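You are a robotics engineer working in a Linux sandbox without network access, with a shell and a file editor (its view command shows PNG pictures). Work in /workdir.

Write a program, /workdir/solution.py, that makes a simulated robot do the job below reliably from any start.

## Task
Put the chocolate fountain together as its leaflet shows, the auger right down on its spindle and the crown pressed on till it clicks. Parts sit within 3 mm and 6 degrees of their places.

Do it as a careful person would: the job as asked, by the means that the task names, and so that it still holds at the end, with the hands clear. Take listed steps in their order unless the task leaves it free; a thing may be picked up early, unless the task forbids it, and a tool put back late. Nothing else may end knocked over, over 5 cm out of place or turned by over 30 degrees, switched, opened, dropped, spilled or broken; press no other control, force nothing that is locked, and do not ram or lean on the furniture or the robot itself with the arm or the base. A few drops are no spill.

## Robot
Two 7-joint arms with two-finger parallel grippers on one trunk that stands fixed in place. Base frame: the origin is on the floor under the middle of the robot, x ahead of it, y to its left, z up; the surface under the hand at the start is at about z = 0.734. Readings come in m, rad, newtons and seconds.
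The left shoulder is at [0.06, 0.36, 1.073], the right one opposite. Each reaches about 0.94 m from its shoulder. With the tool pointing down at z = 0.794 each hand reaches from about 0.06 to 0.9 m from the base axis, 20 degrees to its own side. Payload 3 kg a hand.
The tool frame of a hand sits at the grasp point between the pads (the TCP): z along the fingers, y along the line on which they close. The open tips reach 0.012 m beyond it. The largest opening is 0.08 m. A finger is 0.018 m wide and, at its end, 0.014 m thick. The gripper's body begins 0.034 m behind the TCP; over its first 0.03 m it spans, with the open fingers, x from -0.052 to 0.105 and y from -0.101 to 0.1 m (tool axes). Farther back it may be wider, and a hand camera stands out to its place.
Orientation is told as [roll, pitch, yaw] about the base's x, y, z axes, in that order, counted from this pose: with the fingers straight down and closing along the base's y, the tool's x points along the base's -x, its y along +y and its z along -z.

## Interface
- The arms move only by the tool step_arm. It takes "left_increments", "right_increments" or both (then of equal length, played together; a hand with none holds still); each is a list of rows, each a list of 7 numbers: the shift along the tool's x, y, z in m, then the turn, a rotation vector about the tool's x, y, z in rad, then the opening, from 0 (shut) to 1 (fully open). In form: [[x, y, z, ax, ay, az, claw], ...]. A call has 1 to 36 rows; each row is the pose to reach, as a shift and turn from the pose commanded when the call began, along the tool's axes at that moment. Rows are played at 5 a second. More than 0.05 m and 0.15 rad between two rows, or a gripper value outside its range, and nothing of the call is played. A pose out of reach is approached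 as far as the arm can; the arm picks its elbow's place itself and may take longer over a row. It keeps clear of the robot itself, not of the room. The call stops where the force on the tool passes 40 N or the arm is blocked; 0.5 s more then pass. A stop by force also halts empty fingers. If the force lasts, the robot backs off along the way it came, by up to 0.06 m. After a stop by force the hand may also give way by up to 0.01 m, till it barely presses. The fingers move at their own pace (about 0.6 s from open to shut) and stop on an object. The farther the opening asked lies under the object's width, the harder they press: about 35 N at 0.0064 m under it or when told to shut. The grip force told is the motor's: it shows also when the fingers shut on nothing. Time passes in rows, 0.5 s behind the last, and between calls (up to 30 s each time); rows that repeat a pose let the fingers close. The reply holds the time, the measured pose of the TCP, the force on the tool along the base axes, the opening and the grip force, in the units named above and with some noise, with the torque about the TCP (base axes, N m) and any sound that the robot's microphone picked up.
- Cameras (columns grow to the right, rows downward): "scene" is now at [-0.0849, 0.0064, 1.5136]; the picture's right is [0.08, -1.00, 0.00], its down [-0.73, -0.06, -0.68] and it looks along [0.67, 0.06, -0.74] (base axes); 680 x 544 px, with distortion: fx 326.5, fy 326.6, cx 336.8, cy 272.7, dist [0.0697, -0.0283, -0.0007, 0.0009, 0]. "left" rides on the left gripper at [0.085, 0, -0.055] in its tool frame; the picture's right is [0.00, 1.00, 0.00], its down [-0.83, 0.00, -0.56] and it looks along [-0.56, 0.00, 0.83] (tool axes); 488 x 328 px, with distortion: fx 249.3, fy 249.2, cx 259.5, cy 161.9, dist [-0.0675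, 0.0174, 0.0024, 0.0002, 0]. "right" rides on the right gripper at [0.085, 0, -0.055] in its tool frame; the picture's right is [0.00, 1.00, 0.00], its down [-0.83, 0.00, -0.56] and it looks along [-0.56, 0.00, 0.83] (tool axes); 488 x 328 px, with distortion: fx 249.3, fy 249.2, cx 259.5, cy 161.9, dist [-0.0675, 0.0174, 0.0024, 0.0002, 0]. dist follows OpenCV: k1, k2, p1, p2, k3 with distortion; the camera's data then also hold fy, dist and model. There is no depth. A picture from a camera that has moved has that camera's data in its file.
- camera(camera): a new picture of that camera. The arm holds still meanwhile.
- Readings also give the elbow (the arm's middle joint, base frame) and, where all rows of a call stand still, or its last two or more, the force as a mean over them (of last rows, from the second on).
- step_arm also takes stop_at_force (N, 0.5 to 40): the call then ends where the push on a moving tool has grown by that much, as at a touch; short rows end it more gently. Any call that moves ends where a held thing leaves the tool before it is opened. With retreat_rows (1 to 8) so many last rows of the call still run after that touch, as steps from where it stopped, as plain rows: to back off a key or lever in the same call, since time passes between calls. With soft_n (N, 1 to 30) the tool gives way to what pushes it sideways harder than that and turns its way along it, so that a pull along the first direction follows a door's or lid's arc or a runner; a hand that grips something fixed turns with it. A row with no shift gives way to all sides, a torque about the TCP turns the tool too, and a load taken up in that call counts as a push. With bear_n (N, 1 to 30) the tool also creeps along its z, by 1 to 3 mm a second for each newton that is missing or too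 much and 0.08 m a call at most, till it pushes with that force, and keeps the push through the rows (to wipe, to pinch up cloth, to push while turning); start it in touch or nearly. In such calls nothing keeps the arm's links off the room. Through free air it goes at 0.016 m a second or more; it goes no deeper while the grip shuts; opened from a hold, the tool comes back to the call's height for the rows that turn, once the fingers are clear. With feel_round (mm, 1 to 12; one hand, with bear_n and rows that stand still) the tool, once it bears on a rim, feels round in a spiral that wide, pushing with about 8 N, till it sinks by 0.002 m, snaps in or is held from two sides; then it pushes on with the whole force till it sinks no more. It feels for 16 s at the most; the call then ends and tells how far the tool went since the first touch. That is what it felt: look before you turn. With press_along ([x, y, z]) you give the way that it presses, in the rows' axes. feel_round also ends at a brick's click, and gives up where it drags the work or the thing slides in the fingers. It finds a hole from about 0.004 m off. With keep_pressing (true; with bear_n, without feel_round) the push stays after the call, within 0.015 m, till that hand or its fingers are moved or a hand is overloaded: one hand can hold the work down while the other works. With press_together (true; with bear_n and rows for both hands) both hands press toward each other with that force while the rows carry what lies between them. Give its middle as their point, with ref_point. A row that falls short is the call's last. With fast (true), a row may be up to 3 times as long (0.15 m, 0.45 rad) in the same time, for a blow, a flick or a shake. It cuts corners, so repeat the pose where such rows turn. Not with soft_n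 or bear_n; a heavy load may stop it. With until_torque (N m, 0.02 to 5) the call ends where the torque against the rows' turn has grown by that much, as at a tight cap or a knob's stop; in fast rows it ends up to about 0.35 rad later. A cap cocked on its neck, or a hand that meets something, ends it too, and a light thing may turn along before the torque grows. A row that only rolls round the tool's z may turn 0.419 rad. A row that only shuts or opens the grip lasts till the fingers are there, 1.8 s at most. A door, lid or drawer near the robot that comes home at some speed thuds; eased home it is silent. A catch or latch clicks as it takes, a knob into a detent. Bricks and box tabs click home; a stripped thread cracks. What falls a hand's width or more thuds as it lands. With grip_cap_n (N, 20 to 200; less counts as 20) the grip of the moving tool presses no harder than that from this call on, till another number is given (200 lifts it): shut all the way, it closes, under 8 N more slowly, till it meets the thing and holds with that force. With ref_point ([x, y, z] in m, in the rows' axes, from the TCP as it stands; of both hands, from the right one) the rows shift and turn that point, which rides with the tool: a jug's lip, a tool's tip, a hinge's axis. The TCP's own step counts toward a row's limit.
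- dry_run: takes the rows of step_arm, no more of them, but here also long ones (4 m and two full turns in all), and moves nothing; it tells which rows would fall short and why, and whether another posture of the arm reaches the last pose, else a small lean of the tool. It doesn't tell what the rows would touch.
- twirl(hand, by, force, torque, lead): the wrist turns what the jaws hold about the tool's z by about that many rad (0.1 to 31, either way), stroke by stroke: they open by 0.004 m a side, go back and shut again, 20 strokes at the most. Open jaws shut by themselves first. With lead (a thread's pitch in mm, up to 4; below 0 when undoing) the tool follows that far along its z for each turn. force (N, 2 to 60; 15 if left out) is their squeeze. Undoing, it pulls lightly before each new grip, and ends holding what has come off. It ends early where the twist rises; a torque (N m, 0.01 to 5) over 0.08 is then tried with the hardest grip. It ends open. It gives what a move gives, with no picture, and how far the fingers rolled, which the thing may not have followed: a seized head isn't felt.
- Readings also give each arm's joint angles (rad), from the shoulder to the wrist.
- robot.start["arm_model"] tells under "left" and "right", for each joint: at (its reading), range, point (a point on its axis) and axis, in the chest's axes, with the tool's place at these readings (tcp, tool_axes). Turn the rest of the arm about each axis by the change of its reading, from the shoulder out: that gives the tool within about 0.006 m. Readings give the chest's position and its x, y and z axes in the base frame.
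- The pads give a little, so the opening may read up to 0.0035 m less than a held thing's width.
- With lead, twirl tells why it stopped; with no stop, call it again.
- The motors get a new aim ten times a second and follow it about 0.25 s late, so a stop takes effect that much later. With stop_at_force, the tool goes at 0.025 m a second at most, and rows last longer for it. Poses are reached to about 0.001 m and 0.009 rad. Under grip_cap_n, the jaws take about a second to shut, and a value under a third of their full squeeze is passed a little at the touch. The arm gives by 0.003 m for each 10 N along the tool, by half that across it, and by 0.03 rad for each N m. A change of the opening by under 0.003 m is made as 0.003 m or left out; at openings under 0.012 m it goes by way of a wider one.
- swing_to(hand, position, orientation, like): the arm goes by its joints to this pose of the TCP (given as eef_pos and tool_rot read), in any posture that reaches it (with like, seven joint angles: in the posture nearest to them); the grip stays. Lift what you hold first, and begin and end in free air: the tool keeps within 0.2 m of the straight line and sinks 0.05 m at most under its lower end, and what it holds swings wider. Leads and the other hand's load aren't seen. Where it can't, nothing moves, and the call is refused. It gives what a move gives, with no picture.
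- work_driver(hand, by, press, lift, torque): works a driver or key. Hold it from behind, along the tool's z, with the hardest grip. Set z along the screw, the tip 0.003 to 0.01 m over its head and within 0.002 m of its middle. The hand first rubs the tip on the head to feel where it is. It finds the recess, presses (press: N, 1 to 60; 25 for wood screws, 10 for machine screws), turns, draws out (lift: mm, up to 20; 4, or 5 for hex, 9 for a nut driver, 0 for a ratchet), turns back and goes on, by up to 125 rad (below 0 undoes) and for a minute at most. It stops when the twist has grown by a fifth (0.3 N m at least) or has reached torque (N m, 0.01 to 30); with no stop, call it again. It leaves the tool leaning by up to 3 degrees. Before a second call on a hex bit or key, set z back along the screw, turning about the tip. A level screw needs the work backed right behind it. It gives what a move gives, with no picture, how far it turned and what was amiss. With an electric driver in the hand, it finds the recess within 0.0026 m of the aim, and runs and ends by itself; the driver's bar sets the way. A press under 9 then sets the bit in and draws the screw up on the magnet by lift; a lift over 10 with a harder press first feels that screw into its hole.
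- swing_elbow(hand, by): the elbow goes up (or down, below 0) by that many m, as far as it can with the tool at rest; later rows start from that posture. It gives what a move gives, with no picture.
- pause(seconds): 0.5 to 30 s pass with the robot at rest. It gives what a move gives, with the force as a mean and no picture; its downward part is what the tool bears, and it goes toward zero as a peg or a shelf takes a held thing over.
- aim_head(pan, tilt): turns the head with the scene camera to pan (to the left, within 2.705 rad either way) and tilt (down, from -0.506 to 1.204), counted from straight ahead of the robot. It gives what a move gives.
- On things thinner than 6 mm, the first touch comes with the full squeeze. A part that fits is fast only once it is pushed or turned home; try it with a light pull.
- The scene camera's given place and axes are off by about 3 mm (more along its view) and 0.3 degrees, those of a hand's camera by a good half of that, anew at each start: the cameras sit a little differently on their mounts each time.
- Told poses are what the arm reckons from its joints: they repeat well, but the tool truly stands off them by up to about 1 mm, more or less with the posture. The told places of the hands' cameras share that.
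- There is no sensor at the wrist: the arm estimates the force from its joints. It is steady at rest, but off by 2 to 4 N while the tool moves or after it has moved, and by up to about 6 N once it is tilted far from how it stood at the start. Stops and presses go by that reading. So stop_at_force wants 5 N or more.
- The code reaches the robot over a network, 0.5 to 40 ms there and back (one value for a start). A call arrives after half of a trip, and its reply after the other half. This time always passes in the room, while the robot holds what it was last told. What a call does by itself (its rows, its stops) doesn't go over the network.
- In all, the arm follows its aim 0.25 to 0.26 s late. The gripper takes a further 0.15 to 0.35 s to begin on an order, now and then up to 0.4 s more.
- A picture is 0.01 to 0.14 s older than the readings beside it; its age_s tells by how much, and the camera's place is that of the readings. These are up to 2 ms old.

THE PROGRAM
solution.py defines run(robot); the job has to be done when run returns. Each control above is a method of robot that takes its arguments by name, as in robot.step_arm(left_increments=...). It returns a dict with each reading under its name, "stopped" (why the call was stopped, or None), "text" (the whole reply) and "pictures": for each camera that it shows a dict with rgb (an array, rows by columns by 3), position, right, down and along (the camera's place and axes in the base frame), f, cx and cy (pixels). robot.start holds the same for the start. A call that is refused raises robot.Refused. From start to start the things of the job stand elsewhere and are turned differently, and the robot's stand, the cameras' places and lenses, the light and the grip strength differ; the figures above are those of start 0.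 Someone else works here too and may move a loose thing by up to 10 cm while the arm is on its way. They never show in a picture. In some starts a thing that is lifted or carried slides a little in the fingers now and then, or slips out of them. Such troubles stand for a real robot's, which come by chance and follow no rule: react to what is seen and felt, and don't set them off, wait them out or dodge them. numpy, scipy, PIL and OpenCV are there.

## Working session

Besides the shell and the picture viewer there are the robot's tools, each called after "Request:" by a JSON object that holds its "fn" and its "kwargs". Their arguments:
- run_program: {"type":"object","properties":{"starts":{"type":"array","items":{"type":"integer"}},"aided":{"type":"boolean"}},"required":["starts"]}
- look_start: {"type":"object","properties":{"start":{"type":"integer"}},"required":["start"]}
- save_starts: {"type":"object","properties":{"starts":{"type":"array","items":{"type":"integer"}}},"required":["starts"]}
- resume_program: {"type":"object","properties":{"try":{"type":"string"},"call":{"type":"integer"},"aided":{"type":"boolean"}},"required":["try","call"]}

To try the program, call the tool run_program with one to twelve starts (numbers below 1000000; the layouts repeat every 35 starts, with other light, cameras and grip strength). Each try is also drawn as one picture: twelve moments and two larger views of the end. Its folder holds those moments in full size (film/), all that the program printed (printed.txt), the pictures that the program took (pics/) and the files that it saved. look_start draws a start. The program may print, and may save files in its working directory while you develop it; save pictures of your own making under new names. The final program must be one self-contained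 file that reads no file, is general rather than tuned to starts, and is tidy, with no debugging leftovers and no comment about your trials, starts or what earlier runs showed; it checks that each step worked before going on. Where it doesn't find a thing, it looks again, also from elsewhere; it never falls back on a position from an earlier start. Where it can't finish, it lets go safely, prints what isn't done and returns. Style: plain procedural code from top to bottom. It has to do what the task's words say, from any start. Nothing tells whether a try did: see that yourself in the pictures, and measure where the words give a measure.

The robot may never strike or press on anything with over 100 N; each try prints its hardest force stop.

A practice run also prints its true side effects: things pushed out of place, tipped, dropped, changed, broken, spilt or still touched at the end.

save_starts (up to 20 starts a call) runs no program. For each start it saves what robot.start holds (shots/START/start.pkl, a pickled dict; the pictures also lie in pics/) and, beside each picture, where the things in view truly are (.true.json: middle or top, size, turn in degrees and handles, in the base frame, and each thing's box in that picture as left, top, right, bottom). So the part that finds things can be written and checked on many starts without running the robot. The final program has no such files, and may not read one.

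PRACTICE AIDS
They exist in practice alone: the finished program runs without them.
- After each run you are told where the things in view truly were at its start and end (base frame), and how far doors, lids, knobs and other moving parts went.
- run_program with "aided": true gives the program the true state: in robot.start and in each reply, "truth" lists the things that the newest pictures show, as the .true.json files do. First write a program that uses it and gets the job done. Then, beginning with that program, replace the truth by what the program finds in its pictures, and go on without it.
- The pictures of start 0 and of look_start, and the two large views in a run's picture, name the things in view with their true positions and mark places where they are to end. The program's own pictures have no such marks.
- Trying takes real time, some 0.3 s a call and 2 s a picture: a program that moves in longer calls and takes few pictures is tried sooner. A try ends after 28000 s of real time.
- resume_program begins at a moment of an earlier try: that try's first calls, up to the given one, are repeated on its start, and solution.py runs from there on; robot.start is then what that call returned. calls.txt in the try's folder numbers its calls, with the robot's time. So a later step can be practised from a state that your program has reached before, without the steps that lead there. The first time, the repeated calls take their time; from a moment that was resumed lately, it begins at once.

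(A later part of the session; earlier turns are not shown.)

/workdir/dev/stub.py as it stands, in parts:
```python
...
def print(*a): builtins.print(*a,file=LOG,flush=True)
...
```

Request:
{"fn": "run_program", "kwargs": {"starts": [181,26,12,78,88,22,75,9], "aided": true}}

```text
start 181: the program ran to its end; ended at 130 s after 94 calls; force stops 0; side effects: none; picture: runs/056_start181/film.png
truly, at the start (base frame, m): fountain base middle [0.72, 0.035, 0.781], turned 147.0 degrees; fountain column middle [0.752, 0.314, 0.802], turned -17.0 degrees; fountain auger middle [0.555, 0.096, 0.825], turned -133.0 degrees; large fountain tier middle [0.9, 0.138, 0.751], turned 133.0 degrees; small fountain tier middle [0.523, -0.053, 0.749], turned 126.0 degrees; fountain crown middle [0.611, -0.104, 0.743], turned -140.0 degrees; auger stand middle [0.555, 0.096, 0.755], turned -133.0 degrees
truly, at the end (base frame, m): fountain base middle [0.72, 0.035, 0.781], turned 147.0 degrees; fountain column middle [0.72, 0.036, 0.868], turned -32.0 degrees; fountain auger middle [0.721, 0.035, 0.892], turned -135.0 degrees; large fountain tier middle [0.9, 0.138, 0.751], turned 133.0 degrees; small fountain tier middle [0.523, -0.053, 0.749], turned 126.0 degrees; fountain crown middle [0.611, -0.104, 0.743], turned -140.0 degrees; auger stand middle [0.555, 0.096, 0.755], turned -133.0 degrees; fountain leaflet middle [0.95, -0.106, 0.865], turned -127.0 degrees
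window across/along [[-1.7, 1.4], [-1.3, 1.5]] middle [-0.1  0.1] holds True

start 26: the program ran to its end; ended at 139 s after 98 calls; force stops 0; side effects: none; picture: runs/056_start26/film.png
truly, at the start (base frame, m): fountain base middle [0.656, 0.185, 0.787], turned -122.0 degrees; fountain column middle [0.749, 0.277, 0.808], turned 49.0 degrees; fountain auger middle [0.489, 0.197, 0.831], turned -115.0 degrees; large fountain tier middle [0.82, 0.438, 0.757], turned -169.0 degrees; small fountain tier middle [0.605, -0.026, 0.755], turned 131.0 degrees; fountain crown middle [0.493, 0.065, 0.749], turned 62.0 degrees; auger stand middle [0.489, 0.197, 0.761], turned -115.0 degrees
truly, at the end (base frame, m): fountain base middle [0.656, 0.185, 0.787], turned -122.0 degrees; fountain column middle [0.657, 0.185, 0.874], turned 33.0 degrees; fountain auger middle [0.656, 0.185, 0.889], turned -115.0 degrees; large fountain tier middle [0.82, 0.438, 0.757], turned -169.0 degrees; small fountain tier middle [0.605, -0.026, 0.755], turned 131.0 degrees; fountain crown middle [0.493, 0.065, 0.749], turned 62.0 degrees; auger stand middle [0.489, 0.197, 0.761], turned -115.0 degrees; fountain leaflet middle [0.922, 0.092, 0.871], turned -127.0 degrees
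window across/along [[-1.9, 1.1], [-2.9, 1.2]] middle [-0.4 -0.9] holds True

start 12: the program ran to its end; ended at 144 s after 100 calls; force stops 0; side effects: none; picture: runs/056_start12/film.png
truly, at the start (base frame, m): fountain base middle [0.746, 0.112, 0.781], turned -63.0 degrees; fountain column middle [0.586, 0.054, 0.802], turned 45.0 degrees; fountain auger middle [0.675, -0.079, 0.825], turned -88.0 degrees; large fountain tier middle [0.562, 0.231, 0.751], turned 43.0 degrees; small fountain tier middle [0.828, -0.042, 0.749], turned 37.0 degrees; fountain crown middle [0.761, -0.146, 0.743], turned 169.0 degrees; auger stand middle [0.675, -0.079, 0.754], turned -88.0 degrees
truly, at the end (base frame, m): fountain base middle [0.746, 0.112, 0.781], turned -63.0 degrees; fountain column middle [0.747, 0.112, 0.868], turned 60.0 degrees; fountain auger middle [0.746, 0.112, 0.883], turned -70.0 degrees; large fountain tier middle [0.562, 0.231, 0.751], turned 43.0 degrees; small fountain tier middle [0.828, -0.042, 0.749], turned 37.0 degrees; fountain crown middle [0.761, -0.146, 0.743], turned 169.0 degrees; fountain leaflet middle [0.956, 0.267, 0.864], turned -60.0 degrees; auger stand middle [0.675, -0.079, 0.754], turned -88.0 degrees
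window across/along [[-2.0, 0.6], [-1.1, 2.5]] middle [-0.7  0.7] holds True

start 78: the program ran to its end; ended at 151 s after 104 calls; force stops 0; side effects: none; picture: runs/056_start78/film.png
truly, at the start (base frame, m): fountain base middle [0.651, -0.008, 0.772], turned -132.0 degrees; fountain column middle [0.387, 0.053, 0.793], turned -56.0 degrees; fountain auger middle [0.432, -0.039, 0.816], turned -150.0 degrees; large fountain tier middle [0.767, 0.187, 0.742], turned 56.0 degrees; small fountain tier middle [0.516, -0.173, 0.741], turned 3.0 degrees; fountain crown middle [0.382, -0.125, 0.734], turned 163.0 degrees; fountain leaflet middle [0.798, -0.176, 0.856], turned -135.0 degrees; auger stand middle [0.432, -0.039, 0.746], turned -150.0 degrees
truly, at the end (base frame, m): fountain base middle [0.651, -0.008, 0.772], turned -132.0 degrees; fountain column middle [0.652, -0.009, 0.859], turned -71.0 degrees; fountain auger middle [0.651, -0.008, 0.874], turned -134.0 degrees; large fountain tier middle [0.767, 0.187, 0.742], turned 56.0 degrees; small fountain tier middle [0.516, -0.173, 0.741], turned 3.0 degrees; fountain crown middle [0.382, -0.125, 0.734], turned 163.0 degrees; fountain leaflet middle [0.798, -0.176, 0.856], turned -135.0 degrees; auger stand middle [0.432, -0.039, 0.746], turned -150.0 degrees
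window across/along [[-2.0, 1.4], [-2.3, 1.4]] middle [-0.3 -0.5] holds True

start 88: the program ran to its end; ended at 137 s after 101 calls; force stops 0; side effects: none; picture: runs/056_start88/film.png
truly, at the start (base frame, m): fountain base middle [0.703, 0.084, 0.783], turned -131.0 degrees; fountain column middle [0.635, 0.23, 0.804], turned -167.0 degrees; fountain auger middle [0.494, 0.1, 0.827], turned -130.0 degrees; large fountain tier middle [0.815, 0.332, 0.753], turned 9.0 degrees; small fountain tier middle [0.696, -0.111, 0.751], turned -34.0 degrees; fountain crown middle [0.576, -0.171, 0.745], turned -22.0 degrees; auger stand middle [0.494, 0.1, 0.757], turned -130.0 degrees; fountain leaflet middle [0.909, -0.141, 0.867], turned -123.0 degrees
truly, at the end (base frame, m): fountain base middle [0.703, 0.084, 0.783], turned -131.0 degrees; fountain column middle [0.702, 0.084, 0.87], turned 179.0 degrees; fountain auger middle [0.703, 0.084, 0.885], turned -117.0 degrees; large fountain tier middle [0.815, 0.332, 0.753], turned 9.0 degrees; small fountain tier middle [0.696, -0.111, 0.751], turned -34.0 degrees; fountain crown middle [0.576, -0.171, 0.745], turned -22.0 degrees; auger stand middle [0.494, 0.1, 0.757], turned -130.0 degrees; fountain leaflet middle [0.909, -0.141, 0.867], turned -123.0 degrees
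window across/along [[-0.4, 1.8], [-2.5, 0.3]] middle [ 0.7 -1.1] holds True

start 22: the program ran to its end; ended at 131 s after 93 calls; force stops 0; side effects: none; picture: runs/056_start22/film.png
truly, at the start (base frame, m): fountain base middle [0.68, 0.144, 0.775], turned -136.0 degrees; fountain column middle [0.604, 0.014, 0.796], turned -146.0 degrees; fountain auger middle [0.486, 0.077, 0.819], turned -137.0 degrees; large fountain tier middle [0.797, 0.353, 0.745], turned 158.0 degrees; small fountain tier middle [0.584, -0.104, 0.743], turned 54.0 degrees; fountain crown middle [0.472, -0.04, 0.737], turned -148.0 degrees; auger stand middle [0.486, 0.077, 0.749], turned -137.0 degrees; fountain leaflet middle [0.855, -0.046, 0.859], turned -117.0 degrees
truly, at the end (base frame, m): fountain base middle [0.68, 0.144, 0.775], turned -136.0 degrees; fountain column middle [0.68, 0.144, 0.862], turned -131.0 degrees; fountain auger middle [0.68, 0.144, 0.877], turned -124.0 degrees; large fountain tier middle [0.797, 0.353, 0.745], turned 158.0 degrees; small fountain tier middle [0.584, -0.104, 0.743], turned 54.0 degrees; fountain crown middle [0.472, -0.04, 0.737], turned -148.0 degrees; fountain leaflet middle [0.855, -0.046, 0.859], turned -117.0 degrees; auger stand middle [0.486, 0.077, 0.749], turned -137.0 degrees
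window across/along [[-2.0, 0.3], [-1.2, 1.9]] middle [-0.8  0.4] holds True

start 75: the program ran to its end; ended at 120 s after 83 calls; force stops 0; side effects: none; picture: runs/056_start75/film.png
truly, at the start (base frame, m): fountain base middle [0.705, 0.084, 0.771], turned 63.0 degrees; fountain column middle [0.588, 0.203, 0.792], turned -147.0 degrees; fountain auger middle [0.479, 0.126, 0.815], turned -131.0 degrees; large fountain tier middle [0.911, 0.332, 0.741], turned -19.0 degrees; small fountain tier middle [0.622, -0.075, 0.739], turned 67.0 degrees; fountain crown middle [0.496, -0.037, 0.733], turned -178.0 degrees; auger stand middle [0.479, 0.126, 0.744], turned -131.0 degrees
truly, at the end (base frame, m): fountain base middle [0.705, 0.084, 0.771], turned 63.0 degrees; fountain column middle [0.704, 0.083, 0.858], turned -147.0 degrees; fountain auger middle [0.705, 0.084, 0.873], turned -132.0 degrees; large fountain tier middle [0.911, 0.332, 0.741], turned -19.0 degrees; small fountain tier middle [0.622, -0.075, 0.739], turned 67.0 degrees; fountain crown middle [0.496, -0.037, 0.733], turned -178.0 degrees; fountain leaflet middle [0.984, 0.025, 0.854], turned -125.0 degrees; auger stand middle [0.479, 0.126, 0.744], turned -131.0 degrees
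window across/along [[0.0, 1.2], [-1.2, 0.6]] middle [ 0.6 -0.3] holds True

start 9: the program ran to its end; ended at 135 s after 97 calls; force stops 0; side effects: none; picture: runs/056_start9/film.png
truly, at the start (base frame, m): fountain base middle [0.738, 0.092, 0.789], turned 99.0 degrees; fountain column middle [0.567, 0.291, 0.81], turned 177.0 degrees; fountain auger middle [0.57, -0.001, 0.833], turned -56.0 degrees; large fountain tier middle [0.725, 0.332, 0.759], turned -154.0 degrees; small fountain tier middle [0.794, -0.101, 0.757], turned -67.0 degrees; fountain crown middle [0.684, -0.13, 0.751], turned -109.0 degrees; auger stand middle [0.57, -0.001, 0.762], turned -56.0 degrees
truly, at the end (base frame, m): fountain base middle [0.738, 0.092, 0.789], turned 99.0 degrees; fountain column middle [0.738, 0.092, 0.876], turned 162.0 degrees; fountain auger middle [0.737, 0.091, 0.899], turned -42.0 degrees; large fountain tier middle [0.725, 0.332, 0.759], turned -154.0 degrees; small fountain tier middle [0.794, -0.101, 0.757], turned -67.0 degrees; fountain crown middle [0.684, -0.13, 0.751], turned -109.0 degrees; fountain leaflet middle [0.993, 0.128, 0.872], turned -95.0 degrees; auger stand middle [0.57, -0.001, 0.762], turned -56.0 degrees
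window across/along [[-1.8, 1.4], [-1.3, 1.4]] middle [-0.2  0.1] holds True
```

```bash
cd /workdir && cat src/*.py > solution.py && python3 -m py_compile solution.py && awk 'length>100{print FILENAME": "FNR}' solution.py; (python3 -m pyflakes solution.py 2>&1 | head); python3 - <<'E'
import ast,re
s=open('/workdir/solution.py').read(); t=ast.parse(s)
names=[n.name for n in t.body if isinstance(n,ast.FunctionDef)]+[x.id for n in t.body if isinstance(n,ast.Assign) for x in ast.walk(n.targets[0]) if isinstance(x,ast.Name)]
print([n for n in names if len(re.findall(r'\b'+n+r'\b',s))<2], 'truth' in s, 'open(' in s)
E
rm -rf src_v7; cp -r src src_v7; cp solution.py /tmp/solution_v7.py; diff /tmp/solution_v6.py solution.py
```

```text
python3.13: No module named pyflakes
['run'] False False
107a108,110
> # The hand's yaws are tried 15 degrees apart, from the next of these on each time that none does.
> FIRST_YAWS = (0, 7.5, 3.75, 11.25)
> 
170c173
< def yaws_and_leans(leans):
---
> def yaws_and_leans(w, leans):
172c175
<     return np.radians(np.meshgrid(np.arange(0, 360, 15), leans)).reshape(2, -1)
---
>     return np.radians(np.meshgrid(np.arange(w["first yaw"], 360, 15), leans)).reshape(2, -1)
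534c537
<     if name in TALL:
---
>     if name in TALL or is_upright(w["things"][name]):
548c551
<     yaws, leans = yaws_and_leans(leans)
---
>     yaws, leans = yaws_and_leans(w, leans)
628c631
<     takes, frames = grip_pose(w, pose, grip, *yaws_and_leans(leans))
---
>     takes, frames = grip_pose(w, pose, grip, *yaws_and_leans(w, leans))
728c731
<     frames = tool_frame(*yaws_and_leans(SHIFT_LEANS))
---
>     frames = tool_frame(*yaws_and_leans(w, SHIFT_LEANS))
746c749
<                 plan = best_shift(w, name, tool_frame(*yaws_and_leans(leans)),
---
>                 plan = best_shift(w, name, tool_frame(*yaws_and_leans(w, leans)),
1399c1402
<     frames = tool_frame(*yaws_and_leans((-45, 35)))
---
>     frames = tool_frame(*yaws_and_leans(w, (-45, 35)))
1418c1421,1424
<     """Measures how the part sits in the fingers, where it may have slid. Gives the view."""
---
>     """Measures how the part sits in the fingers, where it may have slid. Gives the view.
> 
>     Edges of colour are too blurred for this, so the plain ones stand in for them.
>     """
1419a1426
>     view["tints"] = view["edges"]
1640a1648
>         w["first yaw"] = FIRST_YAWS[stuck]
1650c1658
<         if stuck == 3 or not locate(robot, w, name):
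---
>         if stuck == len(FIRST_YAWS) or not locate(robot, w, name):
1679c1687,1688
<          "not there": [], "held": None, "held at": 0.0, "held gap": np.inf, "open gap": FULL_GAP}
---
>          "not there": [], "held": None, "held at": 0.0, "held gap": np.inf, "open gap": FULL_GAP,
>          "first yaw": 0}
```

Request:
{"fn": "run_program", "kwargs": {"starts": [157,158,159,160,161,162,163,164,165,166,167,168]}}

```text
start 157: the program ran to its end; ended at 265 s after 172 calls; force stops 0; side effects: none; picture: runs/057_start157/film.png
truly, at the start (base frame, m): fountain base middle [0.63, 0.113, 0.771], turned 116.0 degrees; fountain column middle [0.732, 0.284, 0.792], turned -175.0 degrees; fountain auger middle [0.547, -0.04, 0.815], turned -129.0 degrees; large fountain tier middle [0.882, 0.219, 0.741], turned -104.0 degrees; small fountain tier middle [0.69, -0.141, 0.739], turned 60.0 degrees; fountain crown middle [0.499, -0.111, 0.733], turned 37.0 degrees; auger stand middle [0.547, -0.04, 0.744], turned -129.0 degrees; fountain leaflet middle [0.906, -0.205, 0.855], turned -125.0 degrees
truly, at the end (base frame, m): fountain base middle [0.63, 0.113, 0.771], turned 116.0 degrees; fountain column middle [0.63, 0.114, 0.858], turned 171.0 degrees; fountain auger middle [0.63, 0.113, 0.873], turned -114.0 degrees; large fountain tier middle [0.63, 0.113, 0.84], turned 174.0 degrees; small fountain tier middle [0.63, 0.114, 0.887], turned 129.0 degrees; fountain crown middle [0.63, 0.114, 0.927], turned 67.0 degrees
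The fountain is put together.

start 158: the program ran to its end; ended at 221 s after 143 calls; force stops 0; side effects: none; picture: runs/057_start158/film.png
truly, at the start (base frame, m): fountain base middle [0.703, 0.084, 0.787], turned -131.0 degrees; fountain column middle [0.635, 0.23, 0.808], turned -167.0 degrees; fountain auger middle [0.494, 0.1, 0.831], turned -130.0 degrees; large fountain tier middle [0.815, 0.332, 0.757], turned 9.0 degrees; small fountain tier middle [0.696, -0.111, 0.755], turned -34.0 degrees; fountain crown middle [0.576, -0.171, 0.749], turned -22.0 degrees; fountain leaflet middle [0.909, -0.141, 0.87], turned -123.0 degrees; auger stand middle [0.494, 0.1, 0.76], turned -130.0 degrees
truly, at the end (base frame, m): fountain base middle [0.703, 0.084, 0.787], turned -131.0 degrees; fountain column middle [0.703, 0.084, 0.874], turned 178.0 degrees; fountain auger middle [0.703, 0.083, 0.889], turned -129.0 degrees; large fountain tier middle [0.703, 0.083, 0.856], turned -21.0 degrees; small fountain tier middle [0.703, 0.083, 0.903], turned 9.0 degrees; fountain crown middle [0.703, 0.084, 0.943], turned -7.0 degrees
The fountain is put together.

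start 159: the program ran to its end; ended at 260 s after 166 calls; force stops 0; side effects: none; picture: runs/057_start159/film.png
truly, at the start (base frame, m): fountain base middle [0.66, 0.119, 0.789], turned -108.0 degrees; fountain column middle [0.529, 0.172, 0.81], turned -76.0 degrees; fountain auger middle [0.542, -0.015, 0.833], turned -111.0 degrees; large fountain tier middle [0.686, 0.325, 0.759], turned 107.0 degrees; small fountain tier middle [0.614, -0.147, 0.757], turned 49.0 degrees; fountain crown middle [0.502, -0.099, 0.751], turned -142.0 degrees; auger stand middle [0.542, -0.015, 0.762], turned -111.0 degrees
truly, at the end (base frame, m): fountain base middle [0.66, 0.119, 0.789], turned -108.0 degrees; fountain column middle [0.66, 0.118, 0.876], turned -76.0 degrees; fountain auger middle [0.66, 0.119, 0.891], turned -98.0 degrees; large fountain tier middle [0.661, 0.118, 0.858], turned 91.0 degrees; small fountain tier middle [0.66, 0.118, 0.905], turned 3.0 degrees; fountain crown middle [0.66, 0.118, 0.945], turned -113.0 degrees
The fountain is put together.

start 160: the program ran to its end; ended at 247 s after 155 calls; force stops 0; side effects: none; picture: runs/057_start160/film.png
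truly, at the start (base frame, m): fountain base middle [0.665, 0.036, 0.777], turned -169.0 degrees; fountain column middle [0.69, 0.246, 0.798], turned 113.0 degrees; fountain auger middle [0.475, -0.045, 0.821], turned -94.0 degrees; large fountain tier middle [0.856, 0.157, 0.747], turned -25.0 degrees; small fountain tier middle [0.563, -0.137, 0.746], turned -12.0 degrees; fountain crown middle [0.504, -0.237, 0.739], turned 63.0 degrees; auger stand middle [0.475, -0.045, 0.751], turned -94.0 degrees
truly, at the end (base frame, m): fountain base middle [0.665, 0.036, 0.777], turned -169.0 degrees; fountain column middle [0.665, 0.036, 0.864], turned 98.0 degrees; fountain auger middle [0.665, 0.036, 0.879], turned -109.0 degrees; large fountain tier middle [0.665, 0.036, 0.846], turned -88.0 degrees; small fountain tier middle [0.665, 0.036, 0.894], turned -10.0 degrees; fountain crown middle [0.665, 0.036, 0.933], turned 87.0 degrees
The fountain is put together.

start 161: the program ran to its end; ended at 215 s after 142 calls; force stops 0; side effects: none; picture: runs/057_start161/film.png
truly, at the start (base frame, m): fountain base middle [0.652, 0.079, 0.77], turned 68.0 degrees; fountain column middle [0.576, 0.293, 0.791], turned 139.0 degrees; fountain auger middle [0.415, 0.092, 0.814], turned -134.0 degrees; large fountain tier middle [0.729, 0.337, 0.74], turned -147.0 degrees; small fountain tier middle [0.582, -0.112, 0.738], turned -22.0 degrees; fountain crown middle [0.499, -0.017, 0.732], turned -175.0 degrees; auger stand middle [0.415, 0.092, 0.743], turned -134.0 degrees; fountain leaflet middle [0.841, -0.113, 0.854], turned -124.0 degrees
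truly, at the end (base frame, m): fountain base middle [0.652, 0.079, 0.77], turned 68.0 degrees; fountain column middle [0.652, 0.079, 0.857], turned 124.0 degrees; fountain auger middle [0.652, 0.079, 0.872], turned -120.0 degrees; large fountain tier middle [0.652, 0.078, 0.839], turned -177.0 degrees; small fountain tier middle [0.652, 0.079, 0.886], turned 7.0 degrees; fountain crown middle [0.652, 0.079, 0.926], turned -160.0 degrees
The fountain is put together.

start 162: the program ran to its end; ended at 239 s after 149 calls; force stops 0; side effects: none; picture: runs/057_start162/film.png
truly, at the start (base frame, m): fountain base middle [0.681, 0.144, 0.786], turned -136.0 degrees; fountain column middle [0.604, 0.014, 0.807], turned -146.0 degrees; fountain auger middle [0.486, 0.077, 0.83], turned -137.0 degrees; large fountain tier middle [0.797, 0.353, 0.756], turned 158.0 degrees; small fountain tier middle [0.584, -0.104, 0.754], turned 54.0 degrees; fountain crown middle [0.472, -0.041, 0.748], turned -148.0 degrees; auger stand middle [0.486, 0.077, 0.759], turned -137.0 degrees; fountain leaflet middle [0.855, -0.047, 0.87], turned -117.0 degrees
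truly, at the end (base frame, m): fountain base middle [0.681, 0.144, 0.786], turned -136.0 degrees; fountain column middle [0.681, 0.143, 0.873], turned -131.0 degrees; fountain auger middle [0.681, 0.144, 0.888], turned -123.0 degrees; large fountain tier middle [0.681, 0.143, 0.855], turned 115.0 degrees; small fountain tier middle [0.681, 0.143, 0.902], turned 99.0 degrees; fountain crown middle [0.681, 0.143, 0.942], turned -118.0 degrees
The fountain is put together.

start 163: the program ran to its end; ended at 275 s after 177 calls; force stops 0; side effects: none; picture: runs/057_start163/film.png
truly, at the start (base frame, m): fountain base middle [0.709, 0.026, 0.778], turned 138.0 degrees; fountain column middle [0.604, 0.119, 0.799], turned -111.0 degrees; fountain auger middle [0.471, 0.033, 0.822], turned -141.0 degrees; large fountain tier middle [0.903, 0.177, 0.748], turned -126.0 degrees; small fountain tier middle [0.579, -0.176, 0.746], turned -133.0 degrees; fountain crown middle [0.548, -0.06, 0.74], turned 113.0 degrees; auger stand middle [0.471, 0.033, 0.752], turned -141.0 degrees
truly, at the end (base frame, m): fountain base middle [0.709, 0.026, 0.778], turned 138.0 degrees; fountain column middle [0.708, 0.027, 0.865], turned -126.0 degrees; fountain auger middle [0.709, 0.026, 0.88], turned -149.0 degrees; large fountain tier middle [0.709, 0.027, 0.847], turned 174.0 degrees; small fountain tier middle [0.708, 0.026, 0.894], turned -118.0 degrees; fountain crown middle [0.708, 0.027, 0.934], turned 128.0 degrees
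The fountain is put together.

start 164: the program ran to its end; ended at 244 s after 153 calls; force stops 0; side effects: none; picture: runs/057_start164/film.png
truly, at the start (base frame, m): fountain base middle [0.686, 0.015, 0.777], turned -131.0 degrees; fountain column middle [0.541, 0.114, 0.798], turned -23.0 degrees; fountain auger middle [0.521, -0.043, 0.821], turned -171.0 degrees; large fountain tier middle [0.828, 0.151, 0.747], turned 147.0 degrees; small fountain tier middle [0.565, -0.204, 0.745], turned 51.0 degrees; fountain crown middle [0.445, -0.11, 0.739], turned 18.0 degrees; fountain leaflet middle [0.819, -0.246, 0.86], turned -138.0 degrees; auger stand middle [0.521, -0.043, 0.75], turned -171.0 degrees
truly, at the end (base frame, m): fountain base middle [0.686, 0.015, 0.777], turned -131.0 degrees; fountain column middle [0.685, 0.015, 0.864], turned -38.0 degrees; fountain auger middle [0.686, 0.014, 0.879], turned 169.0 degrees; large fountain tier middle [0.685, 0.014, 0.846], turned 116.0 degrees; small fountain tier middle [0.685, 0.014, 0.893], turned 66.0 degrees; fountain crown middle [0.685, 0.015, 0.933], turned 33.0 degrees
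The fountain is put together.

start 165: the program ran to its end; ended at 261 s after 172 calls; force stops 0; side effects: none; picture: runs/057_start165/film.png
truly, at the start (base frame, m): fountain base middle [0.683, -0.002, 0.782], turned 136.0 degrees; fountain column middle [0.586, 0.122, 0.803], turned -17.0 degrees; fountain auger middle [0.487, 0.029, 0.826], turned -144.0 degrees; large fountain tier middle [0.866, 0.182, 0.752], turned 137.0 degrees; small fountain tier middle [0.625, -0.164, 0.75], turned -132.0 degrees; fountain crown middle [0.514, -0.113, 0.744], turned 51.0 degrees; fountain leaflet middle [0.886, -0.232, 0.865], turned -119.0 degrees
truly, at the end (base frame, m): fountain base middle [0.683, -0.002, 0.782], turned 136.0 degrees; fountain column middle [0.683, -0.002, 0.869], turned -31.0 degrees; fountain auger middle [0.683, -0.002, 0.884], turned -159.0 degrees; large fountain tier middle [0.683, -0.002, 0.851], turned 95.0 degrees; small fountain tier middle [0.683, -0.002, 0.898], turned -100.0 degrees; fountain crown middle [0.683, -0.002, 0.938], turned 66.0 degrees
The fountain is put together.

start 166: the program ran to its end; ended at 314 s after 213 calls; force stops 0; side effects: none; picture: runs/057_start166/film.png
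truly, at the start (base frame, m): fountain base middle [0.656, 0.184, 0.769], turned -122.0 degrees; fountain column middle [0.749, 0.277, 0.79], turned 49.0 degrees; fountain auger middle [0.49, 0.197, 0.813], turned -115.0 degrees; large fountain tier middle [0.82, 0.437, 0.739], turned -169.0 degrees; small fountain tier middle [0.605, -0.026, 0.738], turned 131.0 degrees; fountain crown middle [0.493, 0.065, 0.731], turned 62.0 degrees; auger stand middle [0.49, 0.197, 0.743], turned -115.0 degrees; fountain leaflet middle [0.922, 0.092, 0.853], turned -127.0 degrees
truly, at the end (base frame, m): fountain base middle [0.656, 0.184, 0.769], turned -122.0 degrees; fountain column middle [0.657, 0.184, 0.856], turned 30.0 degrees; fountain auger middle [0.656, 0.184, 0.871], turned -115.0 degrees; large fountain tier middle [0.657, 0.184, 0.838], turned 116.0 degrees; small fountain tier middle [0.657, 0.184, 0.885], turned 157.0 degrees; fountain crown middle [0.657, 0.184, 0.925], turned 77.0 degrees
The fountain is put together.

start 167: the program ran to its end; ended at 310 s after 198 calls; force stops 0; side effects: none; picture: runs/057_start167/film.png
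truly, at the start (base frame, m): fountain base middle [0.693, 0.115, 0.77], turned -29.0 degrees; fountain column middle [0.759, 0.256, 0.791], turned -4.0 degrees; fountain auger middle [0.551, 0.021, 0.814], turned -106.0 degrees; large fountain tier middle [0.909, 0.244, 0.74], turned -50.0 degrees; small fountain tier middle [0.699, -0.15, 0.738], turned 160.0 degrees; fountain crown middle [0.569, -0.11, 0.732], turned -131.0 degrees; auger stand middle [0.551, 0.021, 0.743], turned -106.0 degrees
truly, at the end (base frame, m): fountain base middle [0.693, 0.115, 0.77], turned -29.0 degrees; fountain column middle [0.693, 0.115, 0.857], turned -19.0 degrees; fountain auger middle [0.693, 0.115, 0.872], turned -100.0 degrees; large fountain tier middle [0.693, 0.115, 0.839], turned -121.0 degrees; small fountain tier middle [0.693, 0.115, 0.886], turned -165.0 degrees; fountain crown middle [0.693, 0.115, 0.926], turned -111.0 degrees
The fountain is put together.

start 168: the program ran to its end; ended at 221 s after 143 calls; force stops 0; side effects: none; picture: runs/057_start168/film.png
truly, at the start (base frame, m): fountain base middle [0.729, 0.093, 0.789], turned -30.0 degrees; fountain column middle [0.708, 0.336, 0.81], turned 58.0 degrees; fountain auger middle [0.497, 0.016, 0.833], turned -133.0 degrees; large fountain tier middle [0.877, 0.249, 0.759], turned 93.0 degrees; small fountain tier middle [0.597, -0.033, 0.757], turned -153.0 degrees; fountain crown middle [0.446, -0.07, 0.751], turned 136.0 degrees; auger stand middle [0.497, 0.016, 0.762], turned -133.0 degrees
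truly, at the end (base frame, m): fountain base middle [0.729, 0.093, 0.789], turned -30.0 degrees; fountain column middle [0.729, 0.092, 0.876], turned 42.0 degrees; fountain auger middle [0.729, 0.093, 0.891], turned -151.0 degrees; large fountain tier middle [0.729, 0.092, 0.858], turned 34.0 degrees; small fountain tier middle [0.729, 0.092, 0.905], turned -153.0 degrees; fountain crown middle [0.729, 0.092, 0.945], turned 165.0 degrees
The fountain is put together.
```

```bash
cd /workdir && for s in $(seq 157 168); do echo -n "$s:$(ls runs/057_start$s/pics/*.png | wc -l) "; done; echo; cat > /tmp/mk_m.py <<'E'
import cv2,glob,numpy as np,sys
def block(s):
    ims=[]
    for f in sorted(glob.glob(f'/workdir/runs/057_start{s}/pics/*.png'))[7:]:
        im=cv2.resize(cv2.imread(f),(160,108),interpolation=cv2.INTER_AREA); cv2.putText(im,f"{s}:{f.split('/')[-1][:3]}",(0,11),0,.4,(0,255,0)); ims.append(im)
    while len(ims)%11: ims.append(0*ims[0])
    return np.vstack([np.hstack(ims[k:k+11]) for k in range(0,len(ims),11)]+[np.full((6,1760,3),255,np.uint8)])
cv2.imwrite('/tmp/m1.png',np.vstack([block(s) for s in (157,159,163)])); cv2.imwrite('/tmp/m2.png',np.vstack([block(s) for s in (165,166,167)])); cv2.imwrite('/tmp/m3.png',np.vstack([block(s) for s in (160,162,164)]))
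E
python3 /tmp/mk_m.py
```

```text
157:38 158:33 159:38 160:33 161:33 162:33 163:37 164:33 165:38 166:48 167:43 168:33 
```

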